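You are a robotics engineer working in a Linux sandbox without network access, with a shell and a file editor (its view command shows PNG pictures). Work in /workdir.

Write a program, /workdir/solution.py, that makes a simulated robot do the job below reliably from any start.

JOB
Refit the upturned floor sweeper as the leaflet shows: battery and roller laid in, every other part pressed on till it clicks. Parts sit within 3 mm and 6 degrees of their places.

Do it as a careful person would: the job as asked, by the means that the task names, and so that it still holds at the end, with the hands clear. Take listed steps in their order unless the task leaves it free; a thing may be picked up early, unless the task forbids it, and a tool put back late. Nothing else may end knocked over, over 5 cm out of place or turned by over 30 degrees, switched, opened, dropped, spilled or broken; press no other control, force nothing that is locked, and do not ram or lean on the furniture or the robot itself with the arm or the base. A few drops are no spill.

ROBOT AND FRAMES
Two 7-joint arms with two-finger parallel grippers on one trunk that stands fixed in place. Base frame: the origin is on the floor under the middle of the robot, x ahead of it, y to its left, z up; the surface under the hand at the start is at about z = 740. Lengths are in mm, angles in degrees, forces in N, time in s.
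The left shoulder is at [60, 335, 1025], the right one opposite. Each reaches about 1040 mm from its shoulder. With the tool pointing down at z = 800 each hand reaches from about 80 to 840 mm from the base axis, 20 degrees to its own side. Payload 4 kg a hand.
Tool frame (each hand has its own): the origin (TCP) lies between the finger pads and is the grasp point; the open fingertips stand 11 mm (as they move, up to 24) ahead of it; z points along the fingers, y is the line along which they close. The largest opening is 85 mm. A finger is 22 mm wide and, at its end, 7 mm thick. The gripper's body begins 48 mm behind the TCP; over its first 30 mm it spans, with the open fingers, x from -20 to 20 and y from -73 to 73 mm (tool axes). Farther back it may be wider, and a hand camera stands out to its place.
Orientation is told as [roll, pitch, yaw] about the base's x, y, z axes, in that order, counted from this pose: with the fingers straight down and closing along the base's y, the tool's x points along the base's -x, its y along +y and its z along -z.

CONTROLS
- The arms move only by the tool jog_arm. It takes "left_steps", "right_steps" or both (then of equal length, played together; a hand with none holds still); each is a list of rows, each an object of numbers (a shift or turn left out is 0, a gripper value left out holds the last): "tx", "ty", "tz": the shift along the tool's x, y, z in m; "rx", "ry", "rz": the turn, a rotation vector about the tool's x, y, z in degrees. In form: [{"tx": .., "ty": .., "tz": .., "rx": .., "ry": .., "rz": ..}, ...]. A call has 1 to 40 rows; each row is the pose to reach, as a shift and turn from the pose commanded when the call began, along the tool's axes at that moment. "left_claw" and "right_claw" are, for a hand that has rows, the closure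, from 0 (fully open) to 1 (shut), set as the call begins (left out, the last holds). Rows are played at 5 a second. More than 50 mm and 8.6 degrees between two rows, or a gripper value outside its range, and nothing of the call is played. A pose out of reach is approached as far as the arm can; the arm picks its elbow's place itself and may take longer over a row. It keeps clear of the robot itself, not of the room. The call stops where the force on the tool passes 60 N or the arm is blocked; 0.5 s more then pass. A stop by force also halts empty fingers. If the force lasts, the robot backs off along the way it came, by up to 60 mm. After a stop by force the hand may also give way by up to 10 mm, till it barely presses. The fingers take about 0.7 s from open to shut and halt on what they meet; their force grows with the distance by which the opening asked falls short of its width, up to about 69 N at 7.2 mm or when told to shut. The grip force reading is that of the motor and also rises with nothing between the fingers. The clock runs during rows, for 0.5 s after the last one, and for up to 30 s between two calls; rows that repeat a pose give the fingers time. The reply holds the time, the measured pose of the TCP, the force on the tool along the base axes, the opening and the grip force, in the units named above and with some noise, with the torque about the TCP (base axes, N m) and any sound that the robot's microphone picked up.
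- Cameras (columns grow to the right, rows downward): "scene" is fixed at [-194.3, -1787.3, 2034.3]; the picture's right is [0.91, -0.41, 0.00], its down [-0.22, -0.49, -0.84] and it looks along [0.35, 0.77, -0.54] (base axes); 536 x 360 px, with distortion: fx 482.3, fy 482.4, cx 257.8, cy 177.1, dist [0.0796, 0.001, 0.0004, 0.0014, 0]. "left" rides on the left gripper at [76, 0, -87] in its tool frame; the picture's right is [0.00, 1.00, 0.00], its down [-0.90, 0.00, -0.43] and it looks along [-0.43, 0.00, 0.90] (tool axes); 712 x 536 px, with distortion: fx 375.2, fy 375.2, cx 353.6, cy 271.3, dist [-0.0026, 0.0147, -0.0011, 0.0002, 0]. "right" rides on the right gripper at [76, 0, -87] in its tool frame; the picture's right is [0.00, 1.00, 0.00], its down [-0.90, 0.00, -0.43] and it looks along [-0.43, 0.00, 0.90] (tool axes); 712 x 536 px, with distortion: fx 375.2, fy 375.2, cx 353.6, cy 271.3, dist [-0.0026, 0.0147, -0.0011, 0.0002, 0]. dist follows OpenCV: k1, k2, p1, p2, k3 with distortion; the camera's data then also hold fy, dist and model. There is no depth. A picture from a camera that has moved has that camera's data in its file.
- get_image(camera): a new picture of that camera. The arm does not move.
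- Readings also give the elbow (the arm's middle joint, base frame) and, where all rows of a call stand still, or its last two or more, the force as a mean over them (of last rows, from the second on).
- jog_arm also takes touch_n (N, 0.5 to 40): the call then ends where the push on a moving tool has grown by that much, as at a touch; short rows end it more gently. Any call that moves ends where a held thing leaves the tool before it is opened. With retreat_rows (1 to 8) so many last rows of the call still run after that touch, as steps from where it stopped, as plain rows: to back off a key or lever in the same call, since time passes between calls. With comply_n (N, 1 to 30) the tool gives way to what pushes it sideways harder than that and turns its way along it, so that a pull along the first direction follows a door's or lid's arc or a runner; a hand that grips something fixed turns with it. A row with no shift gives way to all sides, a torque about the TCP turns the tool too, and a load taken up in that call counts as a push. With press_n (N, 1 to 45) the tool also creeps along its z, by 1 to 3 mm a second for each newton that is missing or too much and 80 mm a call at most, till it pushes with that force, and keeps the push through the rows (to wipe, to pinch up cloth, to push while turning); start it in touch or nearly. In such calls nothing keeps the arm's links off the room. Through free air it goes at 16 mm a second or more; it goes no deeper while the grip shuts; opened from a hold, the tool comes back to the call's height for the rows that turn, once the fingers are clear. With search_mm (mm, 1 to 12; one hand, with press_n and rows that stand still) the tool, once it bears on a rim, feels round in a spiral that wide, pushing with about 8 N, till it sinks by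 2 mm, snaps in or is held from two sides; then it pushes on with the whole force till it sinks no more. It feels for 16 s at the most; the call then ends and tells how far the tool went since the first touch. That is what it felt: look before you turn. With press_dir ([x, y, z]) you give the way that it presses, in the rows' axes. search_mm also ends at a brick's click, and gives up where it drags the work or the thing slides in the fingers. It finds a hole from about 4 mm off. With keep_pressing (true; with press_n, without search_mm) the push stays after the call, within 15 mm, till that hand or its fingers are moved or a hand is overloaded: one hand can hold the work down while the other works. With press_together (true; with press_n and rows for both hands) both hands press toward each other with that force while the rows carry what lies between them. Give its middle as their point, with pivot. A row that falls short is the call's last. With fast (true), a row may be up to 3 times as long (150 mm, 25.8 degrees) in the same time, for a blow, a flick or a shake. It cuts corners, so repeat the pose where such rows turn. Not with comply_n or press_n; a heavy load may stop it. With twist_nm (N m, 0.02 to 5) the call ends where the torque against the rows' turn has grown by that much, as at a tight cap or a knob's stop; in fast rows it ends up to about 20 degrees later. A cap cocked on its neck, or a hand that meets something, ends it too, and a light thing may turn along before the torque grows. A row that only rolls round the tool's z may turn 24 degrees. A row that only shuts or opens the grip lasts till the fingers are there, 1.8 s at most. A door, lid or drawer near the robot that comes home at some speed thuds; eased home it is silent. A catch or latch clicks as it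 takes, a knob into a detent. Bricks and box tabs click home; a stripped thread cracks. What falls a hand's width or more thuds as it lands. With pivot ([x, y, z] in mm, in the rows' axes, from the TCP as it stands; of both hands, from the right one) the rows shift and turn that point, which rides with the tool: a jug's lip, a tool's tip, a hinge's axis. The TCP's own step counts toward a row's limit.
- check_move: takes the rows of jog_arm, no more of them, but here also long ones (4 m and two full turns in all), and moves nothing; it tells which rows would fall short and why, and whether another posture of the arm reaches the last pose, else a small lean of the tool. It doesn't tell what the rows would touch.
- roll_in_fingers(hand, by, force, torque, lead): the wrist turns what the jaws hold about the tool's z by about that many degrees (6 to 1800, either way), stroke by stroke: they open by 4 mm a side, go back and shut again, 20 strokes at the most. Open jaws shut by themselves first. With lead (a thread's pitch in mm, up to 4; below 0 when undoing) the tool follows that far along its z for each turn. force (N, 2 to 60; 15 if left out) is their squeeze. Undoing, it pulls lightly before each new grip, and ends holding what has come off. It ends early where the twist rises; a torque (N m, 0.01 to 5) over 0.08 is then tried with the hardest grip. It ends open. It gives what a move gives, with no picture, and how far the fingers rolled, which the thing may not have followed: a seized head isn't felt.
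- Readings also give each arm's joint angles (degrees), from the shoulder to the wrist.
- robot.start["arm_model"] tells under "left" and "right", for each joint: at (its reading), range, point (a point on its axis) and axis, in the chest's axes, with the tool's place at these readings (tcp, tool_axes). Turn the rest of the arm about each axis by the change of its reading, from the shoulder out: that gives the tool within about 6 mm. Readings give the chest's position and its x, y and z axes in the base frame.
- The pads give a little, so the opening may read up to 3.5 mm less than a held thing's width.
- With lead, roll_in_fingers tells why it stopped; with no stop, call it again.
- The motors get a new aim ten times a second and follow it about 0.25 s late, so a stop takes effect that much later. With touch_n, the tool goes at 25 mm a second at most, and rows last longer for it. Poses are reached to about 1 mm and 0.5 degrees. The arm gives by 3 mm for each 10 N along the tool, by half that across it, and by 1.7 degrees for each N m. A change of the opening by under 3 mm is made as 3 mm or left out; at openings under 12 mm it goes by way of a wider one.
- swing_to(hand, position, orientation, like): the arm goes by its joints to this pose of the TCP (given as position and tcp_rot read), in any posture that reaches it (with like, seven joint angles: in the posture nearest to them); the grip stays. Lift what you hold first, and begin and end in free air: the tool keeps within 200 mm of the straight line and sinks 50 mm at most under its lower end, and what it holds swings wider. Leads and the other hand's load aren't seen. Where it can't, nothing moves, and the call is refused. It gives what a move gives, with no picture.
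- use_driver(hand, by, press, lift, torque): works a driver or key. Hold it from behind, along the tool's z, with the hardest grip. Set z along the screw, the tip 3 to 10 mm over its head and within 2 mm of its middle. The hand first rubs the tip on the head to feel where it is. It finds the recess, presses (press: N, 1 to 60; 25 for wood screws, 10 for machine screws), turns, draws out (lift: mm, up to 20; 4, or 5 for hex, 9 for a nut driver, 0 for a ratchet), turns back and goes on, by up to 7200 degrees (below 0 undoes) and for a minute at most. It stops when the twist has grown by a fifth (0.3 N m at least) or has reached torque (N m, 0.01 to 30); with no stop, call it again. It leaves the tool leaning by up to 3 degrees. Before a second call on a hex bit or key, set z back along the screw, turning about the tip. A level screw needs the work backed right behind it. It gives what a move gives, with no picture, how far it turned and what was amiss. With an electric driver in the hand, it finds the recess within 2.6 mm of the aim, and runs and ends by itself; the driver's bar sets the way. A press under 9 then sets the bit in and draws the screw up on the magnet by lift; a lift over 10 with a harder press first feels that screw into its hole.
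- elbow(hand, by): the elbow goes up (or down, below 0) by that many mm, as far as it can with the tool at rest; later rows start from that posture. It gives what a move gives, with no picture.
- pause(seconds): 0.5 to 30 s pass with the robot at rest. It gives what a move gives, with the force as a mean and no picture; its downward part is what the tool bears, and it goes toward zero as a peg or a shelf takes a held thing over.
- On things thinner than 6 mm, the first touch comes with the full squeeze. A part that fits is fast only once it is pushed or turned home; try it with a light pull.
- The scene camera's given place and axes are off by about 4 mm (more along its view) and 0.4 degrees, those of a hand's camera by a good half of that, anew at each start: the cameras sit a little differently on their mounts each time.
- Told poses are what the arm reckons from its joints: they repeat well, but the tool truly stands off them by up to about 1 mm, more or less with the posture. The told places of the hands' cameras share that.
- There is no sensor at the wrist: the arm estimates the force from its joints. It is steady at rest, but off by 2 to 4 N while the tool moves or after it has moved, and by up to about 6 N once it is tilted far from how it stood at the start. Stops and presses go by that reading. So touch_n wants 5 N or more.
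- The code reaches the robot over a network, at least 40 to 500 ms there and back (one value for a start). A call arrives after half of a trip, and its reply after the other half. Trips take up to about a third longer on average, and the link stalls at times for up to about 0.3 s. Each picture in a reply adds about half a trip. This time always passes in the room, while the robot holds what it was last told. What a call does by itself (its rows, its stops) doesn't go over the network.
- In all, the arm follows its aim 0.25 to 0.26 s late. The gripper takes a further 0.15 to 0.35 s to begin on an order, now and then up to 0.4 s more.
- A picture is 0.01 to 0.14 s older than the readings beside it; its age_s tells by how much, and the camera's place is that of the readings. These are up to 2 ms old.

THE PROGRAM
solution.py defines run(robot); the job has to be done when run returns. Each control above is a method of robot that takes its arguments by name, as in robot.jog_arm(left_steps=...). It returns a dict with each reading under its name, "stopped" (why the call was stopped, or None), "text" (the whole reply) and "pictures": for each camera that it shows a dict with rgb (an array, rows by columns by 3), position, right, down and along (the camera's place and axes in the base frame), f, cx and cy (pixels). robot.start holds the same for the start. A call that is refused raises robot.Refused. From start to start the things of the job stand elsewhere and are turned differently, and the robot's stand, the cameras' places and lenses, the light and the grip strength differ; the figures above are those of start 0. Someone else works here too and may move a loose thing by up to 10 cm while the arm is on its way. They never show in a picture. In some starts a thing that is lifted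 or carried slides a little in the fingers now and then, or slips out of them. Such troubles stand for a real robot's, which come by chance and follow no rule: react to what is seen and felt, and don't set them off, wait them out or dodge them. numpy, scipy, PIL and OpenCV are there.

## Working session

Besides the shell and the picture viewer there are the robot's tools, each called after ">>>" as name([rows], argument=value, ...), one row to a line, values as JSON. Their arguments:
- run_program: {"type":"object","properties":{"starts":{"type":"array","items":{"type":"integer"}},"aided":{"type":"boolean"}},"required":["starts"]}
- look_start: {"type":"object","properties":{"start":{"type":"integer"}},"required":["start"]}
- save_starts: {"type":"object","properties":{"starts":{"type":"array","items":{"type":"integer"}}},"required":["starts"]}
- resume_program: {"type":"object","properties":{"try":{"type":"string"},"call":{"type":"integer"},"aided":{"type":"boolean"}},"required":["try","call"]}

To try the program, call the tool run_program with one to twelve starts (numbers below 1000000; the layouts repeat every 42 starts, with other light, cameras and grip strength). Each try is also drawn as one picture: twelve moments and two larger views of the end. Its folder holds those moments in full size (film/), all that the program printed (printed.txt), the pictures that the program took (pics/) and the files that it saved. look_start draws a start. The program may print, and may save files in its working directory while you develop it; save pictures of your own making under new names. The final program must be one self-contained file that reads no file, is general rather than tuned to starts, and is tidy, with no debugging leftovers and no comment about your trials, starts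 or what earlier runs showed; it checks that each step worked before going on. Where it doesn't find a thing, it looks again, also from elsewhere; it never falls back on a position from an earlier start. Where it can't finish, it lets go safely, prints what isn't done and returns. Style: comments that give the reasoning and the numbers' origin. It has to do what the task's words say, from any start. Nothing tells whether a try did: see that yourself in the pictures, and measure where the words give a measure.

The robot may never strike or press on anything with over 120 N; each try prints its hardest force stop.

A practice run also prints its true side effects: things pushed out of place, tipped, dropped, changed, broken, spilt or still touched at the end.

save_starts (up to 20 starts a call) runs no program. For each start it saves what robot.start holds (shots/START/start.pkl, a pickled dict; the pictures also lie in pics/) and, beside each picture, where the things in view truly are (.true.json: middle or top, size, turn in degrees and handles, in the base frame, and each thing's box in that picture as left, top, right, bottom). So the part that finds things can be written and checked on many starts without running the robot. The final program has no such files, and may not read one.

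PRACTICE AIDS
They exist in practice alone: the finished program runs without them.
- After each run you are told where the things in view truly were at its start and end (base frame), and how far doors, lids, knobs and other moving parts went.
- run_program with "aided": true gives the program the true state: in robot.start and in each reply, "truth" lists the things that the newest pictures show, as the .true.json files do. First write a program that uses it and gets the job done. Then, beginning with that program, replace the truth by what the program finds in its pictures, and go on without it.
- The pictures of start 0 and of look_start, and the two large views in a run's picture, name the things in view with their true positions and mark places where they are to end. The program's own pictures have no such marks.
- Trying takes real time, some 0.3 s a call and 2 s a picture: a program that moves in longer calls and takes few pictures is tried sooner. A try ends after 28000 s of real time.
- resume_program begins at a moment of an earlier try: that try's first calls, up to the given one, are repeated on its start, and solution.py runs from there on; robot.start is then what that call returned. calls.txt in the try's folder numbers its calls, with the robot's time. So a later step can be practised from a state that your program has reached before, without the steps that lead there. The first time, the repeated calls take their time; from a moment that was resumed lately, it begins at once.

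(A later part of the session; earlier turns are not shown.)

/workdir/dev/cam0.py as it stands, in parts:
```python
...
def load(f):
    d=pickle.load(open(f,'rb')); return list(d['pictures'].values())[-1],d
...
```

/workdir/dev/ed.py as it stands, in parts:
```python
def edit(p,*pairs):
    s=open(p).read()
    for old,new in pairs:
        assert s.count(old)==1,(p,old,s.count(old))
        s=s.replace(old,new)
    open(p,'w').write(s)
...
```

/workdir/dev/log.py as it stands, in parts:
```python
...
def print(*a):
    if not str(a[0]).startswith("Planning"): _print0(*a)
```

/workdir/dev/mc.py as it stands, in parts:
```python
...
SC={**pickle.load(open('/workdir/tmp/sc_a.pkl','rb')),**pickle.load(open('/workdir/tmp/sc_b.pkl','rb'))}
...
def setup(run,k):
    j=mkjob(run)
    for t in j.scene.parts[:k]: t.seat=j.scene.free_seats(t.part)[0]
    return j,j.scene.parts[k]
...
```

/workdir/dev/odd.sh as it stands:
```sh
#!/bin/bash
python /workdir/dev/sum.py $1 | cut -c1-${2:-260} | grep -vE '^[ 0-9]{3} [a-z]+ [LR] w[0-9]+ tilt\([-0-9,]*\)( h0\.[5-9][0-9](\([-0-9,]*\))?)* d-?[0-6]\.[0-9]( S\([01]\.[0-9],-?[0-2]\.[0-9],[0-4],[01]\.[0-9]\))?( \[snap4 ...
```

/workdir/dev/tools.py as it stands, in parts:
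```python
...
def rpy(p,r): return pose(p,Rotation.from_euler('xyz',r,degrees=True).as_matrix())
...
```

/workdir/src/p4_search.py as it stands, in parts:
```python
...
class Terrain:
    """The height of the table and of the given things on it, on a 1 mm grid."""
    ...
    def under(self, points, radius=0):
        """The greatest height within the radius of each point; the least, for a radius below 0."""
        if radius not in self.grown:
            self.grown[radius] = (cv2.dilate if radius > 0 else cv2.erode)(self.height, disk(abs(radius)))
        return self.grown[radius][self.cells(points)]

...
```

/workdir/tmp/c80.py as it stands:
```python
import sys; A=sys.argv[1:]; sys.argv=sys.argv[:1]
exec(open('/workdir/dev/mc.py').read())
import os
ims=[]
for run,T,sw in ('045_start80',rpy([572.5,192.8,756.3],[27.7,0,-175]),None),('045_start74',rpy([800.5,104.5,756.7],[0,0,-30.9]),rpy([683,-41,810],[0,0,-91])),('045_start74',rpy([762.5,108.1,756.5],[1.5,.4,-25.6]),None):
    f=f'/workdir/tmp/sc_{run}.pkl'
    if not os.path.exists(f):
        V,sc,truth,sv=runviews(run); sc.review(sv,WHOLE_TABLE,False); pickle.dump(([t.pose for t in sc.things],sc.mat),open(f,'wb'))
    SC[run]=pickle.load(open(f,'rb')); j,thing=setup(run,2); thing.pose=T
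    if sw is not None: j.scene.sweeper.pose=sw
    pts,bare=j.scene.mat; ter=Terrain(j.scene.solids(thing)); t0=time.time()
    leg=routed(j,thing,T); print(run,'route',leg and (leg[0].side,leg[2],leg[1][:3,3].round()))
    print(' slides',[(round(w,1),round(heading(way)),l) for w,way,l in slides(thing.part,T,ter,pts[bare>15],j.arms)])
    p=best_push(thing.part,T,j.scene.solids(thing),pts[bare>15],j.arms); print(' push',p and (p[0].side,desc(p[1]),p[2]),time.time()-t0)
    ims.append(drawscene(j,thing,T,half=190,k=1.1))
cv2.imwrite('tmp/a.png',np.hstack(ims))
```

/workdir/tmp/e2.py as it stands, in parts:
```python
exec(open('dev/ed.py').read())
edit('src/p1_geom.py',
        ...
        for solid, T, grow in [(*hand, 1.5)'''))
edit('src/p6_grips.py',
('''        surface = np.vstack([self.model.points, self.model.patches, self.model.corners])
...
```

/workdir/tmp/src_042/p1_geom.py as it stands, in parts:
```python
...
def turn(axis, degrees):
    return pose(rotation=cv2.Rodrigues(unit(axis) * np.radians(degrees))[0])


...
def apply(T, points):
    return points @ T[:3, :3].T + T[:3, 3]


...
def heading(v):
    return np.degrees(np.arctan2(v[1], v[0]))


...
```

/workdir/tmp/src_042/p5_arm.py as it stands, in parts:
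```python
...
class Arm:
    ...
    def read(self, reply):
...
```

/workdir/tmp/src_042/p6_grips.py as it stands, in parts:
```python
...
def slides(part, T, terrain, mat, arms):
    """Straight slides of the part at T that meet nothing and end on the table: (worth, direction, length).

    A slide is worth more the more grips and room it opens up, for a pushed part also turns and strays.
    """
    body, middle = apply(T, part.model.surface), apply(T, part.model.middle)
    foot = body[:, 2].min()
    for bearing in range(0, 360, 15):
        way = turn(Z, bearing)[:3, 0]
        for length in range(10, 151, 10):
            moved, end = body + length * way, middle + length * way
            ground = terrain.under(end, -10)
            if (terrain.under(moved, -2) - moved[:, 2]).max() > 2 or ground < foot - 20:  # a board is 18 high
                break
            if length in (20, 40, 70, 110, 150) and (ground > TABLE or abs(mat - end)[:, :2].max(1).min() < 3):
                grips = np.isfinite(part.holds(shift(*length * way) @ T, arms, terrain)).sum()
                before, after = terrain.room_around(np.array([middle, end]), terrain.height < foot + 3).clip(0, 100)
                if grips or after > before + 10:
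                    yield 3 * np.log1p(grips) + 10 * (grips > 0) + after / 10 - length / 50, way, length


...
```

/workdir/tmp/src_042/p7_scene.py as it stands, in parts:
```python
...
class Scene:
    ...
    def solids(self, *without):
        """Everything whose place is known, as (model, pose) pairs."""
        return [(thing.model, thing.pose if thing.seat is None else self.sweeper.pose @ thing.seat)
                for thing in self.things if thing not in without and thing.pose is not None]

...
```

```bash
cd /workdir && cat > tmp/c80b.py <<'EOF'
import sys; A=sys.argv[1:]; sys.argv=sys.argv[:1]
exec(open('/workdir/dev/mc.py').read())
for run,T,sw in ('045_start80',rpy([572.5,192.8,756.3],[27.7,0,-175]),None),('045_start74',rpy([800.5,104.5,756.7],[0,0,-30.9]),rpy([683,-41,810],[0,0,-91])):
    f=f'/workdir/tmp/sc_{run}.pkl'
    SC[run]=pickle.load(open(f,'rb')); j,thing=setup(run,2); thing.pose=T
    if sw is not None: j.scene.sweeper.pose=sw
    ter=Terrain(j.scene.solids(thing))
    body=apply(T,thing.model.surface)
    for r in (-2,-3,-4,-6):
        print(run,r,'own overlap',(ter.under(body,r)-body[:,2]).max())
    for bearing in range(0,360,15):
        way=turn(Z,bearing)[:3,0]
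        print(bearing,[int((ter.under(body+l*way,-2)-body[:,2]).max()) for l in range(10,151,10)])
EOF
OMP_NUM_THREADS=1 python tmp/c80b.py
```

```text
045_start80 -2 own overlap 0.38654639841126937
045_start80 -3 own overlap 0.38654639841126937
045_start80 -4 own overlap 0.38654639841126937
045_start80 -6 own overlap 0.38654639841126937
0 [0, 0, 0, 0, 0, 0, 0, 54, 54, 0, 0, 0, 0, 0, 0]
15 [5, 9, 13, 14, 16, 17, 17, 18, 18, 18, 18, 18, 18, 18, 18]
30 [9, 15, 17, 18, 18, 18, 18, 18, 18, 18, 18, 18, 18, 18, 18]
45 [13, 17, 18, 18, 18, 26, 25, 22, 23, 24, 26, 29, 29, 28, 23]
60 [14, 18, 18, 18, 26, 29, 28, 27, 29, 29, 29, 29, 25, 18, 18]
75 [15, 18, 18, 24, 29, 28, 27, 29, 29, 29, 27, 27, 29, 23, 18]
90 [16, 18, 18, 27, 29, 26, 29, 29, 29, 29, 26, 28, 27, 18, 18]
105 [16, 18, 18, 49, 49, 49, 49, 51, 71, 68, 63, 57, 52, 50, 36]
120 [14, 18, 18, 46, 51, 52, 68, 73, 76, 77, 76, 72, 66, 55, 51]
135 [13, 17, 18, 34, 49, 51, 57, 66, 72, 75, 77, 77, 76, 73, 69]
150 [11, 16, 18, 18, 18, 44, 50, 52, 53, 62, 67, 72, 74, 76, 77]
165 [7, 11, 14, 16, 17, 18, 18, 18, 34, 45, 47, 50, 51, 52, 52]
180 [0, 0, 0, 1, 5, 5, 5, 9, 9, 9, 9, 10, 11, 11, 13]
195 [0, 0, 0, 55, 61, 64, 65, 66, 67, 67, 67, 65, 64, 58, 54]
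210 [0, 59, 66, 68, 70, 70, 70, 70, 70, 70, 70, 70, 70, 70, 70]
225 [54, 66, 69, 70, 70, 70, 70, 70, 70, 70, 70, 70, 70, 70, 70]
240 [58, 68, 70, 70, 70, 70, 70, 70, 70, 70, 70, 70, 70, 70, 70]
255 [62, 69, 70, 70, 70, 70, 70, 70, 70, 70, 70, 70, 70, 70, 70]
270 [62, 69, 70, 70, 70, 70, 70, 70, 70, 70, 70, 70, 70, 73, 73]
285 [63, 69, 70, 70, 70, 70, 70, 70, 70, 70, 70, 70, 70, 73, 73]
300 [62, 69, 70, 70, 70, 70, 70, 70, 70, 70, 70, 70, 70, 70, 72]
315 [59, 68, 70, 70, 70, 70, 70, 70, 70, 70, 70, 70, 70, 70, 70]
330 [0, 65, 68, 70, 70, 70, 70, 70, 70, 70, 70, 70, 70, 70, 70]
345 [0, 54, 63, 66, 68, 70, 70, 70, 70, 70, 70, 70, 70, 70, 70]
045_start74 -2 own overlap 0.0
045_start74 -3 own overlap 0.0
045_start74 -4 own overlap 0.0
045_start74 -6 own overlap 0.0
0 [0, 22, 48, 75, 101, 128, 154, 180, 207, 233, 247, 256, 255, 255, 254]
15 [9, 21, 45, 71, 97, 121, 147, 173, 197, 223, 247, 251, 255, 255, 255]
30 [9, 15, 36, 59, 83, 104, 127, 150, 171, 194, 218, 238, 247, 255, 256]
45 [9, 16, 25, 43, 61, 79, 96, 114, 132, 150, 168, 186, 204, 221, 232]
60 [13, 17, 18, 19, 31, 43, 56, 68, 81, 93, 105, 113, 110, 110, 17]
75 [13, 18, 18, 18, 18, 18, 18, 18, 24, 29, 26, 20, 18, 18, 18]
90 [14, 18, 18, 18, 18, 18, 18, 18, 18, 18, 18, 18, 18, 18, 18]
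105 [13, 17, 18, 18, 18, 18, 18, 20, 19, 24, 18, 18, 18, 18, 18]
120 [11, 17, 18, 18, 18, 18, 18, 18, 23, 27, 29, 29, 26, 24, 21]
135 [9, 16, 18, 18, 18, 18, 18, 18, 21, 27, 30, 30, 30, 30, 30]
150 [9, 13, 15, 17, 18, 18, 18, 18, 18, 18, 29, 29, 29, 29, 29]
165 [9, 9, 9, 11, 14, 15, 16, 57, 63, 66, 67, 68, 68, 69, 68]
180 [0, 0, 0, 56, 65, 68, 69, 70, 70, 70, 70, 70, 70, 70, 70]
195 [0, 0, 57, 67, 69, 70, 70, 70, 70, 70, 70, 70, 70, 70, 70]
210 [0, 0, 65, 69, 70, 70, 70, 70, 70, 70, 70, 70, 70, 72, 73]
225 [0, 0, 67, 70, 70, 70, 70, 70, 70, 70, 72, 73, 75, 82, 82]
240 [0, 53, 67, 70, 70, 70, 70, 70, 70, 70, 72, 73, 77, 82, 82]
255 [0, 0, 67, 70, 70, 70, 70, 70, 70, 70, 72, 73, 73, 80, 82]
270 [0, 0, 65, 69, 70, 70, 70, 70, 70, 70, 70, 70, 73, 73, 77]
285 [0, 0, 55, 66, 69, 70, 70, 70, 70, 70, 70, 70, 71, 79, 86]
300 [0, 0, 11, 25, 63, 66, 68, 81, 95, 109, 123, 137, 151, 165, 179]
315 [0, 10, 29, 48, 67, 86, 106, 125, 144, 163, 182, 202, 221, 240, 247]
330 [0, 17, 39, 63, 87, 109, 133, 158, 179, 204, 228, 247, 251, 255, 255]
345 [0, 22, 46, 73, 100, 124, 150, 177, 201, 228, 247, 254, 256, 256, 254]
```

```bash
cd /workdir && python - <<'EOF'
exec(open('dev/ed.py').read())
edit('src/p6_grips.py',("""    for bearing in range(0, 360, 15):
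        way = turn(Z, bearing)[:3, 0]
        for length in range(10, 151, 10):""","""    for bearing in range(0, 360, 15):  # counted from the part's long axis, which is the way out of a slot
        way = turn(Z, heading(T[:3, 0]) + bearing)[:3, 0]
        for length in range(10, 151, 10):"""))
EOF
dev/build.sh && OMP_NUM_THREADS=1 python tmp/c80.py
```

```text
2136 solution.py
045_start80 route None
 slides [(np.float64(21.3), -175, 110), (np.float64(31.5), -175, 150)]
 push ('left', '[668.13 210.25 789.21] rpy [-180.  -22.  -90.]', array([-159.39,  -13.94,    0.  ])) 1.8876028060913086
045_start74 route None
 slides []
 push None 0.4868805408477783
045_start74 route None
 slides []
 push None 0.26511049270629883
```

>>> run_program(starts=[116,117,118,119,120,121,122,123,124,125,158,163], aided=true)

```text
start 116: the program ran to its end; ended at 748 s after 306 calls; force stops 0; side effects: none; picture: runs/046_start116/film.png
truly, at the start (base frame, mm): floor sweeper middle [681.0, -26.0, 775.0], turned -90.0 degrees; battery pack middle [774.0, 220.0, 776.0], turned -93.0 degrees; brush roller middle [563.0, 473.0, 757.0], turned 3.0 degrees; battery cover middle [777.0, -273.0, 761.0], turned -84.0 degrees; roller guard middle [646.0, -389.0, 759.0], turned 6.0 degrees; drive unit middle [566.0, 231.0, 788.0], turned -3.0 degrees; side brush middle [682.0, 225.0, 759.0], turned -93.0 degrees; drive unit middle [571.0, -295.0, 788.0], turned 6.0 degrees; side brush middle [686.0, -283.0, 759.0], turned -84.0 degrees; ball castor middle [881.0, 367.0, 759.0], turned -5.0 degrees; guard board middle [680.0, -324.0, 749.0], turned -84.0 degrees; roller board middle [673.0, 260.0, 749.0], turned -93.0 degrees
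truly, at the end (base frame, mm): floor sweeper middle [692.0, -24.0, 775.0], turned -89.0 degrees; brush roller middle [678.0, -24.0, 802.0], turned -89.0 degrees; battery cover middle [752.0, -24.0, 814.0], turned -89.0 degrees; roller guard middle [678.0, -24.0, 812.0], turned 91.0 degrees; drive unit middle [691.0, 89.0, 806.0], turned 91.0 degrees; side brush middle [790.0, 66.0, 812.0], turned -91.0 degrees; drive unit middle [693.0, -137.0, 806.0], turned 90.0 degrees; side brush middle [791.0, -113.0, 812.0], turned -89.0 degrees; ball castor middle [813.0, -23.0, 815.0], turned -28.0 degrees
truly, parts that move: pizza box right front ear turns from 90 (shut) to 0 (open) degrees: -0 at the start, -0 to -0 on the way, -0 at the end

start 117: the program ran to its end; ended at 776 s after 317 calls; force stops 0; side effects: none; picture: runs/046_start117/film.png
truly, at the start (base frame, mm): floor sweeper middle [578.0, 27.0, 775.0], turned -88.0 degrees; battery pack middle [672.0, 265.0, 776.0], turned -90.0 degrees; brush roller middle [452.0, 390.0, 775.0], turned 46.0 degrees; battery cover middle [689.0, -235.0, 761.0], turned -87.0 degrees; roller guard middle [553.0, -345.0, 759.0], turned 3.0 degrees; drive unit middle [443.0, 244.0, 779.0], turned 140.0 degrees; side brush middle [580.0, 265.0, 759.0], turned -90.0 degrees; drive unit middle [483.0, -247.0, 788.0], turned 3.0 degrees; side brush middle [598.0, -240.0, 759.0], turned -87.0 degrees; ball castor middle [790.0, 368.0, 757.0], turned 31.0 degrees; roller board middle [569.0, 300.0, 749.0], turned -90.0 degrees; guard board middle [590.0, -281.0, 749.0], turned -87.0 degrees
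truly, at the end (base frame, mm): floor sweeper middle [581.0, 29.0, 775.0], turned -87.0 degrees; brush roller middle [568.0, 29.0, 802.0], turned -87.0 degrees; battery cover middle [641.0, 32.0, 814.0], turned -87.0 degrees; roller guard middle [568.0, 28.0, 812.0], turned 93.0 degrees; drive unit middle [576.0, 142.0, 806.0], turned 93.0 degrees; side brush middle [676.0, 123.0, 812.0], turned -87.0 degrees; drive unit middle [587.0, -84.0, 806.0], turned -87.0 degrees; side brush middle [684.0, -57.0, 812.0], turned -89.0 degrees; ball castor middle [702.0, 34.0, 815.0], turned 66.0 degrees; roller board middle [569.0, 300.0, 749.0], turned -90.0 degrees; guard board middle [590.0, -281.0, 749.0], turned -87.0 degrees

start 118: the program ran to its end; ended at 615 s after 275 calls; force stops 0; side effects: none; picture: runs/046_start118/film.png
truly, at the start (base frame, mm): floor sweeper middle [525.0, 12.0, 775.0], turned -89.0 degrees; battery pack middle [627.0, 258.0, 776.0], turned -93.0 degrees; brush roller middle [484.0, 363.0, 775.0], turned -3.0 degrees; battery cover middle [652.0, -225.0, 761.0], turned -90.0 degrees; roller guard middle [510.0, -326.0, 759.0], turned 0.0 degrees; drive unit middle [385.0, 258.0, 779.0], turned -167.0 degrees; side brush middle [535.0, 263.0, 759.0], turned -93.0 degrees; drive unit middle [445.0, -223.0, 788.0], turned 0.0 degrees; side brush middle [561.0, -224.0, 759.0], turned -90.0 degrees; ball castor middle [629.0, 355.0, 763.0], turned -93.0 degrees; guard board middle [550.0, -264.0, 749.0], turned -90.0 degrees; roller board middle [526.0, 298.0, 749.0], turned -93.0 degrees; sweeper leaflet middle [821.0, 96.0, 873.0], turned -90.0 degrees
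truly, at the end (base frame, mm): floor sweeper middle [525.0, 12.0, 775.0], turned -89.0 degrees; brush roller middle [512.0, 11.0, 802.0], turned -89.0 degrees; battery cover middle [585.0, 13.0, 814.0], turned -89.0 degrees; roller guard middle [511.0, 12.0, 812.0], turned 91.0 degrees; drive unit middle [523.0, 125.0, 806.0], turned 91.0 degrees; side brush middle [622.0, 104.0, 812.0], turned -89.0 degrees; drive unit middle [527.0, -101.0, 806.0], turned -89.0 degrees; side brush middle [626.0, -76.0, 812.0], turned -89.0 degrees; ball castor middle [646.0, 14.0, 815.0], turned -120.0 degrees; roller board middle [526.0, 298.0, 749.0], turned -93.0 degrees; guard board middle [550.0, -264.0, 749.0], turned -90.0 degrees

start 119: the program ran to its end; ended at 940 s after 340 calls; force stops 0; side effects: none; picture: runs/046_start119/film.png
truly, at the start (base frame, mm): floor sweeper middle [512.0, 60.0, 775.0], turned -88.0 degrees; battery pack middle [633.0, 325.0, 776.0], turned -90.0 degrees; brush roller middle [465.0, 452.0, 775.0], turned -166.0 degrees; battery cover middle [625.0, -173.0, 761.0], turned -90.0 degrees; roller guard middle [482.0, -274.0, 759.0], turned 0.0 degrees; drive unit middle [396.0, 278.0, 779.0], turned -140.0 degrees; side brush middle [541.0, 325.0, 759.0], turned -90.0 degrees; drive unit middle [418.0, -172.0, 788.0], turned 0.0 degrees; side brush middle [534.0, -173.0, 759.0], turned -90.0 degrees; ball castor middle [745.0, 425.0, 757.0], turned -108.0 degrees; roller board middle [530.0, 360.0, 749.0], turned -90.0 degrees; guard board middle [523.0, -212.0, 749.0], turned -90.0 degrees
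truly, at the end (base frame, mm): floor sweeper middle [512.0, 60.0, 775.0], turned -88.0 degrees; brush roller middle [499.0, 60.0, 802.0], turned -88.0 degrees; battery cover middle [572.0, 62.0, 814.0], turned -88.0 degrees; roller guard middle [498.0, 60.0, 812.0], turned 92.0 degrees; drive unit middle [509.0, 173.0, 806.0], turned 92.0 degrees; side brush middle [608.0, 153.0, 812.0], turned -89.0 degrees; drive unit middle [516.0, -53.0, 806.0], turned -88.0 degrees; side brush middle [614.0, -27.0, 812.0], turned -88.0 degrees; ball castor middle [633.0, 64.0, 815.0], turned 134.0 degrees; roller board middle [530.0, 360.0, 749.0], turned -90.0 degrees; guard board middle [523.0, -212.0, 749.0], turned -90.0 degrees

start 120: the program ran to its end; ended at 715 s after 310 calls; force stops 0; side effects: none; picture: runs/046_start120/film.png
truly, at the start (base frame, mm): floor sweeper middle [611.0, -47.0, 775.0], turned -92.0 degrees; battery pack middle [683.0, 225.0, 776.0], turned -90.0 degrees; brush roller middle [463.0, 355.0, 775.0], turned -118.0 degrees; battery cover middle [682.0, -294.0, 761.0], turned -93.0 degrees; roller guard middle [534.0, -388.0, 759.0], turned -3.0 degrees; drive unit middle [441.0, 192.0, 779.0], turned -130.0 degrees; side brush middle [591.0, 225.0, 759.0], turned -90.0 degrees; drive unit middle [494.0, -289.0, 779.0], turned -8.0 degrees; side brush middle [590.0, -289.0, 759.0], turned -93.0 degrees; ball castor middle [782.0, 400.0, 757.0], turned -36.0 degrees; roller board middle [580.0, 260.0, 749.0], turned -90.0 degrees; guard board middle [578.0, -328.0, 749.0], turned -93.0 degrees
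truly, at the end (base frame, mm): floor sweeper middle [614.0, -47.0, 775.0], turned -93.0 degrees; brush roller middle [600.0, -46.0, 802.0], turned -92.0 degrees; battery cover middle [674.0, -50.0, 814.0], turned -93.0 degrees; roller guard middle [600.0, -46.0, 812.0], turned 87.0 degrees; drive unit middle [619.0, 66.0, 806.0], turned -92.0 degrees; side brush middle [716.0, 38.0, 812.0], turned -93.0 degrees; drive unit middle [608.0, -160.0, 806.0], turned -92.0 degrees; side brush middle [708.0, -141.0, 812.0], turned -93.0 degrees; ball castor middle [735.0, -52.0, 815.0], turned 38.0 degrees; guard board middle [578.0, -328.0, 749.0], turned -93.0 degrees; roller board middle [580.0, 260.0, 749.0], turned -90.0 degrees

start 121: the program ran to its end; ended at 706 s after 321 calls; force stops 0; side effects: none; picture: runs/046_start121/film.png
truly, at the start (base frame, mm): floor sweeper middle [542.0, -32.0, 775.0], turned -88.0 degrees; battery pack middle [613.0, 223.0, 776.0], turned -91.0 degrees; brush roller middle [463.0, 373.0, 772.0], turned 91.0 degrees; battery cover middle [642.0, -279.0, 761.0], turned -89.0 degrees; roller guard middle [501.0, -382.0, 759.0], turned 1.0 degrees; drive unit middle [378.0, 333.0, 779.0], turned 164.0 degrees; side brush middle [520.0, 224.0, 759.0], turned -91.0 degrees; drive unit middle [621.0, -406.0, 779.0], turned -117.0 degrees; side brush middle [551.0, -280.0, 759.0], turned -89.0 degrees; ball castor middle [611.0, 320.0, 763.0], turned -91.0 degrees; guard board middle [541.0, -320.0, 749.0], turned -89.0 degrees; roller board middle [510.0, 259.0, 749.0], turned -91.0 degrees
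truly, at the end (base frame, mm): floor sweeper middle [547.0, -32.0, 775.0], turned -89.0 degrees; brush roller middle [533.0, -32.0, 802.0], turned -89.0 degrees; battery cover middle [607.0, -32.0, 814.0], turned -89.0 degrees; roller guard middle [533.0, -33.0, 812.0], turned 91.0 degrees; drive unit middle [546.0, 81.0, 806.0], turned 91.0 degrees; side brush middle [645.0, 58.0, 812.0], turned -91.0 degrees; drive unit middle [548.0, -145.0, 806.0], turned -89.0 degrees; side brush middle [646.0, -121.0, 812.0], turned -90.0 degrees; ball castor middle [668.0, -31.0, 815.0], turned -118.0 degrees; guard board middle [541.0, -320.0, 749.0], turned -89.0 degrees; roller board middle [510.0, 260.0, 749.0], turned -91.0 degrees

start 122: the program ran to its end; ended at 610 s after 267 calls; force stops 0; side effects: none; picture: runs/046_start122/film.png
truly, at the start (base frame, mm): floor sweeper middle [586.0, 23.0, 775.0], turned -96.0 degrees; battery pack middle [671.0, 283.0, 776.0], turned -88.0 degrees; brush roller middle [476.0, 418.0, 773.0], turned 119.0 degrees; battery cover middle [682.0, -230.0, 761.0], turned -90.0 degrees; roller guard middle [540.0, -332.0, 759.0], turned 0.0 degrees; drive unit middle [463.0, 274.0, 788.0], turned 2.0 degrees; side brush middle [578.0, 279.0, 759.0], turned -88.0 degrees; drive unit middle [475.0, -230.0, 788.0], turned 0.0 degrees; side brush middle [591.0, -230.0, 759.0], turned -90.0 degrees; ball castor middle [663.0, 380.0, 763.0], turned -88.0 degrees; roller board middle [566.0, 313.0, 749.0], turned -88.0 degrees; guard board middle [580.0, -270.0, 749.0], turned -90.0 degrees
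truly, at the end (base frame, mm): floor sweeper middle [589.0, 23.0, 775.0], turned -96.0 degrees; brush roller middle [576.0, 25.0, 802.0], turned -96.0 degrees; battery cover middle [649.0, 17.0, 814.0], turned -96.0 degrees; roller guard middle [575.0, 25.0, 812.0], turned 84.0 degrees; drive unit middle [602.0, 136.0, 806.0], turned 84.0 degrees; side brush middle [697.0, 102.0, 812.0], turned -97.0 degrees; drive unit middle [577.0, -89.0, 806.0], turned -96.0 degrees; side brush middle [678.0, -77.0, 812.0], turned -97.0 degrees; ball castor middle [710.0, 10.0, 815.0], turned -100.0 degrees; roller board middle [566.0, 313.0, 749.0], turned -88.0 degrees; guard board middle [580.0, -270.0, 749.0], turned -90.0 degrees
truly, parts that move: pizza box right front ear turns from 90 (shut) to 0 (open) degrees: -0 at the start, -0 to -0 on the way, -0 at the end

start 123: the program ran to its end; ended at 712 s after 284 calls; force stops 0; side effects: none; picture: runs/046_start123/film.png
truly, at the start (base frame, mm): floor sweeper middle [535.0, 55.0, 775.0], turned -88.0 degrees; battery pack middle [633.0, 325.0, 776.0], turned -90.0 degrees; brush roller middle [451.0, 435.0, 775.0], turned -163.0 degrees; battery cover middle [631.0, -183.0, 761.0], turned -88.0 degrees; roller guard middle [492.0, -289.0, 759.0], turned 2.0 degrees; drive unit middle [402.0, 284.0, 779.0], turned -139.0 degrees; side brush middle [541.0, 325.0, 759.0], turned -90.0 degrees; drive unit middle [392.0, -198.0, 779.0], turned 152.0 degrees; side brush middle [539.0, -185.0, 759.0], turned -88.0 degrees; ball castor middle [630.0, 422.0, 763.0], turned -90.0 degrees; guard board middle [530.0, -226.0, 749.0], turned -88.0 degrees; roller board middle [530.0,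 360.0, 749.0], turned -90.0 degrees; sweeper leaflet middle [839.0, 170.0, 873.0], turned -95.0 degrees
truly, at the end (base frame, mm): floor sweeper middle [535.0, 55.0, 775.0], turned -88.0 degrees; brush roller middle [522.0, 54.0, 802.0], turned -88.0 degrees; battery cover middle [595.0, 57.0, 814.0], turned -88.0 degrees; roller guard middle [521.0, 54.0, 812.0], turned 92.0 degrees; drive unit middle [531.0, 168.0, 806.0], turned 92.0 degrees; side brush middle [631.0, 148.0, 812.0], turned -88.0 degrees; drive unit middle [539.0, -58.0, 806.0], turned 92.0 degrees; side brush middle [637.0, -32.0, 812.0], turned -88.0 degrees; ball castor middle [656.0, 59.0, 815.0], turned -113.0 degrees; roller board middle [530.0, 360.0, 749.0], turned -90.0 degrees; guard board middle [530.0, -226.0, 749.0], turned -88.0 degrees

start 124: the program ran to its end; ended at 721 s after 292 calls; force stops 0; side effects: none; picture: runs/046_start124/film.png
truly, at the start (base frame, mm): floor sweeper middle [532.0, -39.0, 775.0], turned -95.0 degrees; battery pack middle [617.0, 214.0, 776.0], turned -97.0 degrees; brush roller middle [516.0, 332.0, 775.0], turned 149.0 degrees; battery cover middle [632.0, -280.0, 761.0], turned -90.0 degrees; roller guard middle [548.0, -433.0, 756.0], turned -30.0 degrees; drive unit middle [396.0, 230.0, 779.0], turned -123.0 degrees; side brush middle [525.0, 225.0, 759.0], turned -97.0 degrees; drive unit middle [425.0, -280.0, 788.0], turned 0.0 degrees; side brush middle [541.0, -280.0, 759.0], turned -90.0 degrees; ball castor middle [625.0, 311.0, 763.0], turned -97.0 degrees; roller board middle [519.0, 261.0, 749.0], turned -97.0 degrees; guard board middle [530.0, -320.0, 749.0], turned -90.0 degrees; sweeper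 leaflet middle [848.0, -19.0, 873.0], turned -80.0 degrees
truly, at the end (base frame, mm): floor sweeper middle [532.0, -39.0, 775.0], turned -95.0 degrees; brush roller middle [519.0, -38.0, 802.0], turned -95.0 degrees; battery cover middle [592.0, -44.0, 814.0], turned -95.0 degrees; roller guard middle [518.0, -38.0, 812.0], turned 85.0 degrees; drive unit middle [542.0, 74.0, 806.0], turned -95.0 degrees; side brush middle [638.0, 42.0, 812.0], turned -96.0 degrees; drive unit middle [523.0, -151.0, 806.0], turned 85.0 degrees; side brush middle [623.0, -137.0, 812.0], turned -95.0 degrees; ball castor middle [653.0, -49.0, 815.0], turned -98.0 degrees; guard board middle [530.0, -320.0, 749.0], turned -90.0 degrees; roller board middle [519.0, 261.0, 749.0], turned -97.0 degrees

start 125: the program ran to its end; ended at 720 s after 288 calls; force stops 0; side effects: none; picture: runs/046_start125/film.png
truly, at the start (base frame, mm): floor sweeper middle [606.0, -41.0, 775.0], turned -93.0 degrees; battery pack middle [665.0, 232.0, 776.0], turned -91.0 degrees; brush roller middle [559.0, 383.0, 772.0], turned -125.0 degrees; battery cover middle [700.0, -280.0, 761.0], turned -88.0 degrees; roller guard middle [563.0, -388.0, 759.0], turned 2.0 degrees; drive unit middle [421.0, 212.0, 779.0], turned -118.0 degrees; side brush middle [572.0, 234.0, 759.0], turned -91.0 degrees; drive unit middle [493.0, -289.0, 788.0], turned 2.0 degrees; side brush middle [609.0, -284.0, 759.0], turned -88.0 degrees; ball castor middle [664.0, 329.0, 763.0], turned -91.0 degrees; guard board middle [600.0, -324.0, 749.0], turned -88.0 degrees; roller board middle [562.0, 269.0, 749.0], turned -91.0 degrees
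truly, at the end (base frame, mm): floor sweeper middle [612.0, -42.0, 775.0], turned -94.0 degrees; brush roller middle [599.0, -41.0, 802.0], turned -94.0 degrees; battery cover middle [672.0, -46.0, 814.0], turned -94.0 degrees; roller guard middle [598.0, -41.0, 812.0], turned 86.0 degrees; drive unit middle [621.0, 71.0, 806.0], turned 86.0 degrees; side brush middle [717.0, 41.0, 812.0], turned -94.0 degrees; drive unit middle [604.0, -155.0, 806.0], turned -94.0 degrees; side brush middle [704.0, -139.0, 812.0], turned -94.0 degrees; ball castor middle [733.0, -51.0, 815.0], turned -97.0 degrees; guard board middle [600.0, -324.0, 749.0], turned -88.0 degrees; roller board middle [562.0, 269.0, 749.0], turned -91.0 degrees
truly, parts that move: pizza box right front ear turns from 90 (shut) to 0 (open) degrees: -0 at the start, -0 to -0 on the way, -0 at the end

start 158: the program ran to its end; ended at 793 s after 324 calls; force stops 0; side effects: none; picture: runs/046_start158/film.png
truly, at the start (base frame, mm): floor sweeper middle [681.0, -26.0, 775.0], turned -90.0 degrees; battery pack middle [774.0, 220.0, 776.0], turned -93.0 degrees; brush roller middle [563.0, 473.0, 757.0], turned 3.0 degrees; battery cover middle [777.0, -274.0, 761.0], turned -84.0 degrees; roller guard middle [646.0, -390.0, 759.0], turned 6.0 degrees; drive unit middle [566.0, 230.0, 788.0], turned -3.0 degrees; side brush middle [682.0, 225.0, 759.0], turned -93.0 degrees; drive unit middle [571.0, -295.0, 788.0], turned 6.0 degrees; side brush middle [686.0, -283.0, 759.0], turned -84.0 degrees; ball castor middle [881.0, 366.0, 759.0], turned -5.0 degrees; roller board middle [673.0, 260.0, 749.0], turned -93.0 degrees
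truly, at the end (base frame, mm): floor sweeper middle [695.0, -24.0, 775.0], turned -89.0 degrees; brush roller middle [681.0, -23.0, 802.0], turned -89.0 degrees; battery cover middle [755.0, -23.0, 814.0], turned -89.0 degrees; roller guard middle [681.0, -24.0, 812.0], turned 91.0 degrees; drive unit middle [694.0, 89.0, 806.0], turned 91.0 degrees; side brush middle [793.0, 67.0, 812.0], turned -91.0 degrees; drive unit middle [697.0, -137.0, 806.0], turned 91.0 degrees; side brush middle [795.0, -113.0, 812.0], turned -90.0 degrees; ball castor middle [816.0, -22.0, 815.0], turned -20.0 degrees

start 163: the program ran to its end; ended at 906 s after 370 calls; force stops 0; side effects: none; picture: runs/046_start163/film.png
truly, at the start (base frame, mm): floor sweeper middle [542.0, -32.0, 775.0], turned -88.0 degrees; battery pack middle [613.0, 223.0, 776.0], turned -91.0 degrees; brush roller middle [463.0, 373.0, 772.0], turned 91.0 degrees; battery cover middle [642.0, -279.0, 761.0], turned -89.0 degrees; roller guard middle [501.0, -382.0, 759.0], turned 1.0 degrees; drive unit middle [378.0, 333.0, 779.0], turned 164.0 degrees; side brush middle [520.0, 224.0, 759.0], turned -91.0 degrees; drive unit middle [620.0, -406.0, 779.0], turned -117.0 degrees; side brush middle [551.0, -280.0, 759.0], turned -89.0 degrees; ball castor middle [611.0, 320.0, 763.0], turned -91.0 degrees; roller board middle [510.0, 259.0, 749.0], turned -91.0 degrees; guard board middle [541.0, -320.0, 749.0], turned -89.0 degrees; sweeper leaflet middle [846.0, -56.0, 873.0], turned -100.0 degrees
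truly, at the end (base frame, mm): floor sweeper middle [542.0, -35.0, 775.0], turned -88.0 degrees; brush roller middle [528.0, -37.0, 802.0], turned -88.0 degrees; battery cover middle [602.0, -33.0, 814.0], turned -88.0 degrees; roller guard middle [528.0, -36.0, 812.0], turned 92.0 degrees; drive unit middle [538.0, 78.0, 806.0], turned 92.0 degrees; side brush middle [637.0, 58.0, 812.0], turned -88.0 degrees; drive unit middle [546.0, -148.0, 806.0], turned -88.0 degrees; side brush middle [644.0, -122.0, 812.0], turned -88.0 degrees; ball castor middle [663.0, -31.0, 815.0], turned -19.0 degrees; guard board middle [540.0, -320.0, 749.0], turned -89.0 degrees; roller board middle [510.0, 259.0, 749.0], turned -91.0 degrees
```

```bash
cd /workdir && dev/odd.sh 046 230
```

```text
== 046_start116 
 f(None 0.58 )
217 ballcas L w34 tilt(-1,29) h0.79 d2.2 S(0.7,1.0,5,0.0) [snap45] STOP( the arm was blocked; the commanded pose is n) S(0.2,-0.0,0,0.0)
245 sidebru L w25 tilt(-0,15) h0.65 h0.64 d2.9 S(0.2,1.2,0,1.4) [snap45] STOP( the arm was blocked; the commanded pose is n) S(0.3,-0.0,0,1.2)
275 sidebru R w25 tilt(-0,14) h0.63 h0.62 d3.1 S(0.3,1.3,0,0.1) [snap45] STOP( the arm was blocked; the commanded pose is n) S(0.2,0.0,0,0.0)
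== 046_start117 
 !1: [139.7, -44.3, 82.7, 85.5, 44.5, 98.2, 128.2] f(None 0.77 ) f(None 0.75 ) f(None 0.68 ) f(roller guard 0.86 ) f(roller 0.81 ) f(side brush 0.79 ) f(side brush 0.75 ) f(battery 0.72 ) f(drive unit 0.75 ) f(drive unit 0.75 ) f(
195 ballcas L w34 tilt(4,31) d-0.6 !205:the ball castor has been let tip over f(ball castor 0.63 )
221 ballcas L w34 tilt(-0,-30) !224:the ball castor lies otherwise than planned
== 046_start118 
== 046_start119 
 f(None 0.82 ) f(None 0.71 ) f(None 0.75 ) f(roller guard 0.89 ) f(roller 0.79 ) f(side brush 0.82 ) f(side brush 0.77 ) f(battery 0.77 ) f(drive unit 0.79 ) f(drive unit 0.73 ) f(battery cover 0.81 ) f(ball castor 0.63 )
157 driveuni L w61 tilt(-0,-30) d16.3
209 ballcas L w34 tilt(0,-30) !211:the ball castor is not where it was f(ball castor 0.63 )
228 ballcas L w34 tilt(-0,-30) !230:the ball castor is not where it was f(ball castor 0.63 )
247 ballcas L w34 tilt(-0,-30) !250:the ball castor lies otherwise than planned
250 ballcas L w34 tilt(2,-35) h0.70 d13.4 h0.71 d1.8 S(0.7,1.5,3,0.0) [snap45] S(0.4,-0.0,0,0.0)
== 046_start120 
211 ballcas L w34 tilt(-0,-30) !214:the ball castor lies otherwise than planned
== 046_start121 
 98 rollegua R w57 tilt(-0,0) STOP( the held thing left the tool; the commanded ) !105:the roller guard slipped out of the fingers f(roller guard 0.86 )
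181 driveuni R w61 tilt(0,-30) d15.0
223 ballcas L w34 tilt(0,12) h0.57 h0.56 d1.0 S(1.1,1.5,9,0.0) [snap45] S(0.1,-0.0,0,0.0)
== 046_start122 
 44 battecov R w11 tilt(1,-0) h0.61 d1.9 S(0.7,3.2,2,0.1) [snap45] S(0.2,0.0,0,0.0)
== 046_start123 
== 046_start124 
125 driveuni R w20 tilt(-0,1) !127:the drive unit is not where it was f(drive unit 0.77 )
== 046_start125 
== 046_start158 
 75 rolle L w33 tilt(-29,-0) h0.67 h0.65 d2.7 S(0.6,8.4,6,0.1)
118 rollegua R w57 tilt(-0,-0) STOP( the held thing left the tool; the commanded ) !124:the roller guard slipped out of the fingers f(roller guard 0.87 )
227 ballcas L w34 tilt(-1,26) h0.79 h0.79 d1.6 S(1.2,0.7,5,0.0) [snap45] STOP( the arm was blocked; the commanded pose is n) S(0.1,-0.0,0,0.0)
257 sidebru L w25 tilt(-0,14) h0.65 h0.66 h0.65 d2.6 S(0.4,1.2,0,1.7) [snap45] STOP( the arm was blocked; the commanded pose is n) S(0.3,-0.0,0,1.5)
292 sidebru R w25 tilt(-1,15) h0.65 h0.64 d1.7 S(0.6,1.2,1,0.7) [snap45] STOP( the arm was blocked; the commanded pose is n) S(0.2,0.0,0,0.8)
== 046_start163 
 47 battecov R w11 tilt(1,0) STOP( the held thing left the tool; the commanded ) !55:the battery cover slipped out of the fingers f(battery cover 0.81 )
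150 driveuni L w20 tilt(1,-60) h0.43(-1,0,-5,-1,-7,0) h0.47 h0.44 d34.0 h0.47 d33.4 s32.9 h0.45 h0.44 h0.45(1,-0,2,0,2,0) h0.42(1,1,-4,-2,-6,-1) !192:the drive unit does not sit in the fingers as thought d3.4 f(drive unit 0.70 )
233 driveuni R w61 tilt(-0,-30) d12.3
245 driveuni R w20 tilt(-1,-60) !247:the drive unit lies otherwise than planned
247 driveuni R w20 tilt(-1,33) !250:the drive unit is not where it was f(drive unit 0.66 )
```

```bash
cd /workdir && cat dev/sh.sh; dev/sh.sh 046_start119 195 256 200
```

```text
#!/bin/bash
# sh.sh run from to : compact log
sed -n "/^$2 /,/^$3 /p" /workdir/runs/$1/log.txt | sed -e 's/jog_arm //; s/steps=/n/; s/ el=[0-9]*//; s/, /,/g; s/press_dir=[^ ]* //; s/get_image . camera=.*/IMG/; s/stopped in row/row/; s/the force on the tool changed by as much as was asked.*/TOUCH/; s/ t=[0-9.]*//' | cut -c1-${4:-210}
195 l n5 press_n=4 p=[508.4,171.9,860.4] r=[0.0,0.1,-179.9] F=[-1.3,0.2,2.9] w=0.0 j=[31,35,18,97,-13,51,-8]
196 l n3 p=[508.0,172.8,894.6] r=[0.0,0.2,-179.9] F=[-0.8,-0.3,-1.5] w=0.0 j=[32,32,19,95,-12,56,-9]
197 l n5 claw=0.00 p=[508.5,172.5,914.3] r=[-0.1,0.0,-179.8] F=[-0.1,0.2,-0.7] w=85.0 j=[32,30,20,93,-11,59,-9]
198 IMG
# sweeper 0.84 <[511.5,59.6,810.0] [-0.1,0.1,-88.3]> [0.1,0.1]
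# refit drive unit 0.70 <[507.4,173.4,775.2] [-0.1,0.1,-88.4]> [1.0,0.1]
# state drive unit [1.0,0.0,0.0,0.1] True
# state ball castor [383.2,-50.5,135.6,0.0] False
# route ball castor left 34 <[737.4,419.7,771.6] [-1.1,-30.6,43.1]> <[599.0,557.5,764.0] [0.0,-45.0,-90.0]>
199 l n28 p=[724.7,406.9,817.0] r=[-0.7,-30.1,42.6] F=[-1.8,0.2,-0.2] w=85.0 j=[4,49,2,84,39,30,104]
200 IMG
# refit ball castor 0.64 <[747.1,427.2,761.7] [-177.9,41.0,45.0]> [2.8,4.4]
201 l n5 claw=0.36 p=[725.3,405.5,797.7] r=[1.6,-34.0,42.8] F=[-0.4,2.7,1.8] w=54.2 j=[10,52,10,85,43,28,95]
202 l n7 touch_n=10 p=[737.3,416.4,773.1] r=[2.4,-34.2,42.3] F=[-0.9,0.3,0.5] w=54.2 j=[10,56,10,82,43,27,95]
203 l n1 claw=1.00 p=[737.2,416.4,773.5] r=[2.4,-34.2,42.4] F=[-1.0,0.4,0.6] w=33.9 j=[10,56,10,82,43,27,95]
204 l n30 p=[631.6,514.5,797.5] r=[-44.5,33.1,-157.7] F=[0.0,-3.3,1.3] w=33.9 j=[38,77,64,86,-13,38,-36]
205 l n11 p=[599.0,546.1,787.4] r=[0.6,60.0,-89.4] F=[0.0,-0.6,-0.7] w=33.9 j=[41,90,77,86,-29,44,-78]
206 l n6 touch_n=8 p=[598.9,546.4,773.4] r=[0.5,60.0,-89.5] F=[0.2,0.1,0.2] w=33.9 j=[41,91,76,86,-30,44,-79]
# down [0.1,-1.2,0.1]
207 l n1 claw=0.50 p=[598.9,546.3,773.6] r=[0.6,60.0,-89.5] F=[0.2,0.0,0.4] w=43.3 j=[41,91,76,86,-30,44,-79]
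208 l n3 p=[598.8,515.2,791.0] r=[0.6,60.0,-89.4] F=[0.0,1.8,-0.3] w=43.3 j=[44,90,78,86,-28,48,-80]
209 l n5 claw=0.00 p=[599.0,515.6,810.3] r=[0.6,60.0,-89.5] F=[0.3,0.5,-1.4] w=85.0 j=[44,88,78,86,-27,48,-78]
# state ball castor [496.6,-50.1,45.0,0.0] False
# route ball castor left 34 <[598.8,573.6,782.9] [0.3,-30.0,-90.1]> <[632.4,63.2,810.0] [0.0,0.0,-88.3]>
210 l n21 p=[598.8,591.5,828.5] r=[-0.2,-30.1,-90.0] F=[0.2,0.0,1.5] w=85.0 j=[-27,68,36,44,-53,100,-38]
211 IMG
# refit ball castor 0.05 <[599.3,572.0,759.6] [-0.2,46.5,90.0]> [13.4,1.5]
# TROUBLE the ball castor is not where it was
212 l n27 p=[578.1,550.3,926.8] r=[3.8,8.1,110.2] F=[1.6,0.7,-0.7] w=85.0 j=[-19,44,17,66,-19,78,107]
213 l n13 p=[567.8,532.9,969.8] r=[-0.1,0.2,40.3] F=[-0.4,-0.3,-1.3] w=85.0 j=[-20,36,4,70,-2,74,163]
214 IMG
215 l n20 p=[637.1,544.0,970.1] r=[-0.3,-0.1,159.9] F=[-1.7,0.5,-1.1] w=85.0 j=[-8,48,30,52,-22,85,52]
216 IMG
217 l n20 p=[592.4,598.5,969.9] r=[0.0,0.5,-79.9] F=[1.8,0.1,1.4] w=85.0 j=[-4,50,56,59,-39,88,-51]
218 IMG
# found ball castor 0.63 <[585.4,617.7,760.9] [138.1,-13.1,33.7]> 0.02 <[584.6,471.1,741.0] [-0.3,-7.7,-171.5]>
# state ball castor [556.5,-49.1,136.4,0.0] False
# route ball castor left 34 <[594.7,607.5,772.8] [-3.4,-31.5,136.6]> <[599.0,557.5,764.0] [0.0,-45.0,-90.0]>
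219 l n29 p=[606.0,593.8,817.1] r=[-3.2,-31.8,136.5] F=[0.1,-0.2,0.4] w=85.0 j=[-1,66,32,50,0,80,63]
220 IMG
# refit ball castor 0.56 <[586.1,616.8,761.5] [142.3,-17.4,26.8]> [1.3,8.3]
221 l n5 claw=0.36 p=[610.9,597.9,798.1] r=[2.1,-33.6,138.9] F=[0.6,1.3,0.1] w=54.2 j=[-6,75,31,33,-2,94,61]
222 l n8 touch_n=10 p=[597.1,607.9,772.9] r=[2.3,-34.1,138.9] F=[1.4,0.6,0.3] w=54.2 j=[-6,75,31,38,-2,89,61]
223 l n1 claw=1.00 p=[597.2,607.9,773.0] r=[2.3,-34.1,138.9] F=[1.3,0.5,0.6] w=33.9 j=[-6,75,31,38,-2,89,61]
224 l n29 p=[598.6,544.9,786.6] r=[-0.2,60.5,-90.5] F=[0.2,1.2,1.0] w=33.9 j=[42,91,78,87,-31,45,-76]
225 l n6 touch_n=8 p=[598.4,545.1,773.9] r=[-0.2,60.5,-90.6] F=[0.6,0.2,1.2] w=33.9 j=[42,92,78,86,-32,45,-77]
# down [0.5,0.0,-0.5]
226 l n1 claw=0.50 p=[598.4,545.0,774.1] r=[-0.2,60.5,-90.6] F=[0.6,0.2,1.3] w=43.3 j=[42,92,78,86,-32,45,-77]
227 l n3 p=[598.8,514.1,791.6] r=[-0.1,60.5,-90.5] F=[-0.4,1.5,-2.3] w=43.3 j=[45,91,79,86,-30,48,-78]
228 l n5 claw=0.00 p=[598.6,514.7,810.6] r=[0.5,60.3,-90.0] F=[0.4,-1.8,-0.8] w=85.0 j=[45,90,81,87,-31,49,-76]
# state ball castor [495.4,-49.5,44.5,0.0] False
# route ball castor left 34 <[598.6,572.2,783.6] [-0.1,-29.5,-90.4]> <[632.4,63.2,810.0] [0.0,0.0,-88.3]>
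229 l n21 p=[598.7,589.2,829.3] r=[-0.6,-29.5,-90.5] F=[-0.5,-0.4,1.6] w=85.0 j=[-25,68,39,44,-54,100,-37]
230 IMG
# refit ball castor 0.06 <[597.7,540.0,761.4] [36.9,-9.2,-168.3]> [17.5,6.6]
# TROUBLE the ball castor is not where it was
231 l n27 p=[577.5,549.0,926.8] r=[3.7,7.9,110.5] F=[0.5,0.9,-0.6] w=85.0 j=[-18,44,20,66,-21,78,108]
232 l n13 p=[567.6,531.6,970.2] r=[0.0,0.1,39.9] F=[0.2,0.1,-0.5] w=85.0 j=[-18,36,8,71,-5,74,165]
233 IMG
234 l n20 p=[636.5,543.2,970.0] r=[-0.1,0.0,160.0] F=[-0.4,1.0,0.5] w=85.0 j=[-7,48,34,52,-25,86,54]
235 IMG
236 l n20 p=[592.1,596.7,970.5] r=[0.1,0.2,-80.1] F=[0.4,0.1,1.4] w=85.0 j=[-3,50,58,59,-41,89,-50]
237 IMG
# found ball castor 0.63 <[601.0,621.0,760.8] [150.8,-34.9,-47.1]> 0.00 <[632.4,63.2,810.0] [0.0,0.0,-88.3]>
# state ball castor [558.7,-49.2,135.7,0.0] False
# route ball castor left 34 <[602.2,603.6,769.8] [-4.9,45.7,-91.4]> <[597.2,564.1,764.0] [0.0,-45.0,120.0]>
238 l n14 p=[603.7,579.0,808.6] r=[-5.1,45.8,-91.6] F=[1.7,0.3,1.1] w=85.0 j=[30,77,72,82,-29,49,-65]
239 IMG
# refit ball castor 0.62 <[601.6,620.9,760.4] [149.4,-34.1,-45.8]> [0.7,1.5]
240 l n5 claw=0.36 p=[606.2,582.3,790.2] r=[-6.9,45.4,-92.3] F=[-0.4,-1.4,0.9] w=54.2 j=[28,79,72,79,-31,51,-65]
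241 l n7 touch_n=10 p=[603.4,603.2,769.6] r=[-6.9,45.4,-92.3] F=[1.6,-0.7,1.5] w=54.2 j=[26,81,70,79,-32,48,-65]
242 l n1 claw=1.00 p=[603.4,603.1,769.7] r=[-6.9,45.4,-92.3] F=[1.7,-0.7,1.6] w=33.5 j=[26,81,70,79,-32,48,-65]
243 l n23 p=[592.9,572.4,791.2] r=[0.1,-44.8,-59.9] F=[-0.7,1.1,0.3] w=33.5 j=[-33,64,27,71,-66,83,-40]
244 l n6 touch_n=8 p=[592.7,572.3,777.6] r=[0.1,-44.8,-59.9] F=[-0.2,1.0,2.5] w=33.5 j=[-33,65,26,71,-67,82,-39]
# down [-0.1,-0.3,-0.2]
245 l n1 claw=0.50 p=[592.7,572.4,777.5] r=[0.1,-44.7,-59.9] F=[-0.2,1.0,2.7] w=42.1 j=[-33,65,26,71,-67,82,-39]
246 l n3 p=[579.9,594.0,803.0] r=[0.1,-44.7,-59.9] F=[-0.3,0.7,0.2] w=42.1 j=[-34,64,28,69,-66,86,-40]
247 l n5 claw=0.00 p=[580.3,593.6,823.1] r=[0.1,-44.8,-59.9] F=[-1.3,0.8,-0.7] w=85.0 j=[-34,62,28,69,-65,87,-42]
# state ball castor [502.4,-49.8,45.2,0.0] False
# route ball castor left 34 <[604.9,551.3,783.1] [-0.1,-30.2,120.2]> <[632.4,63.2,810.0] [0.0,0.0,-88.3]>
248 l n31 p=[609.1,543.4,854.8] r=[-0.1,-0.4,142.8] F=[1.8,1.8,-0.5] w=85.0 j=[-15,48,13,70,-10,63,65]
249 l n12 p=[613.7,535.6,827.6] r=[-0.1,-30.2,120.5] F=[1.7,-0.1,0.8] w=85.0 j=[3,60,22,60,10,73,66]
250 IMG
# refit ball castor 0.53 <[596.5,564.5,753.7] [20.5,-28.8,93.5]> [6.6,14.0]
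# TROUBLE the ball castor lies otherwise than planned
# state ball castor [502.6,-56.3,34.8,0.0] False
# route ball castor left 34 <[606.3,553.3,775.1] [1.7,-34.8,128.3]> <[632.4,63.2,810.0] [0.0,0.0,-88.3]>
251 l n8 p=[620.1,538.7,818.8] r=[1.6,-34.7,128.3] F=[1.2,1.1,-0.8] w=85.0 j=[1,68,23,45,9,87,61]
252 IMG
# refit ball castor 0.61 <[595.3,568.8,751.6] [18.0,-35.3,90.7]> [4.9,7.9]
253 l n5 claw=0.36 p=[613.2,537.8,795.4] r=[-5.1,-38.6,128.2] F=[0.3,-1.0,-0.5] w=54.2 j=[6,67,25,56,13,76,56]
254 l n8 touch_n=10 p=[603.1,554.4,771.6] r=[-5.0,-38.6,128.2] F=[2.7,-1.5,-0.2] w=54.2 j=[5,68,25,59,13,71,56]
255 l n1 claw=1.00 p=[603.3,554.8,771.4] r=[-5.4,-39.0,128.4] F=[-0.1,-0.4,0.6] w=33.9 j=[6,68,26,59,13,72,56]
256 l n20 p=[631.4,62.9,858.9] r=[0.2,0.4,106.8] F=[0.2,-0.4,-0.3] w=33.9 j=[27,53,5,58,-5,70,51]
```

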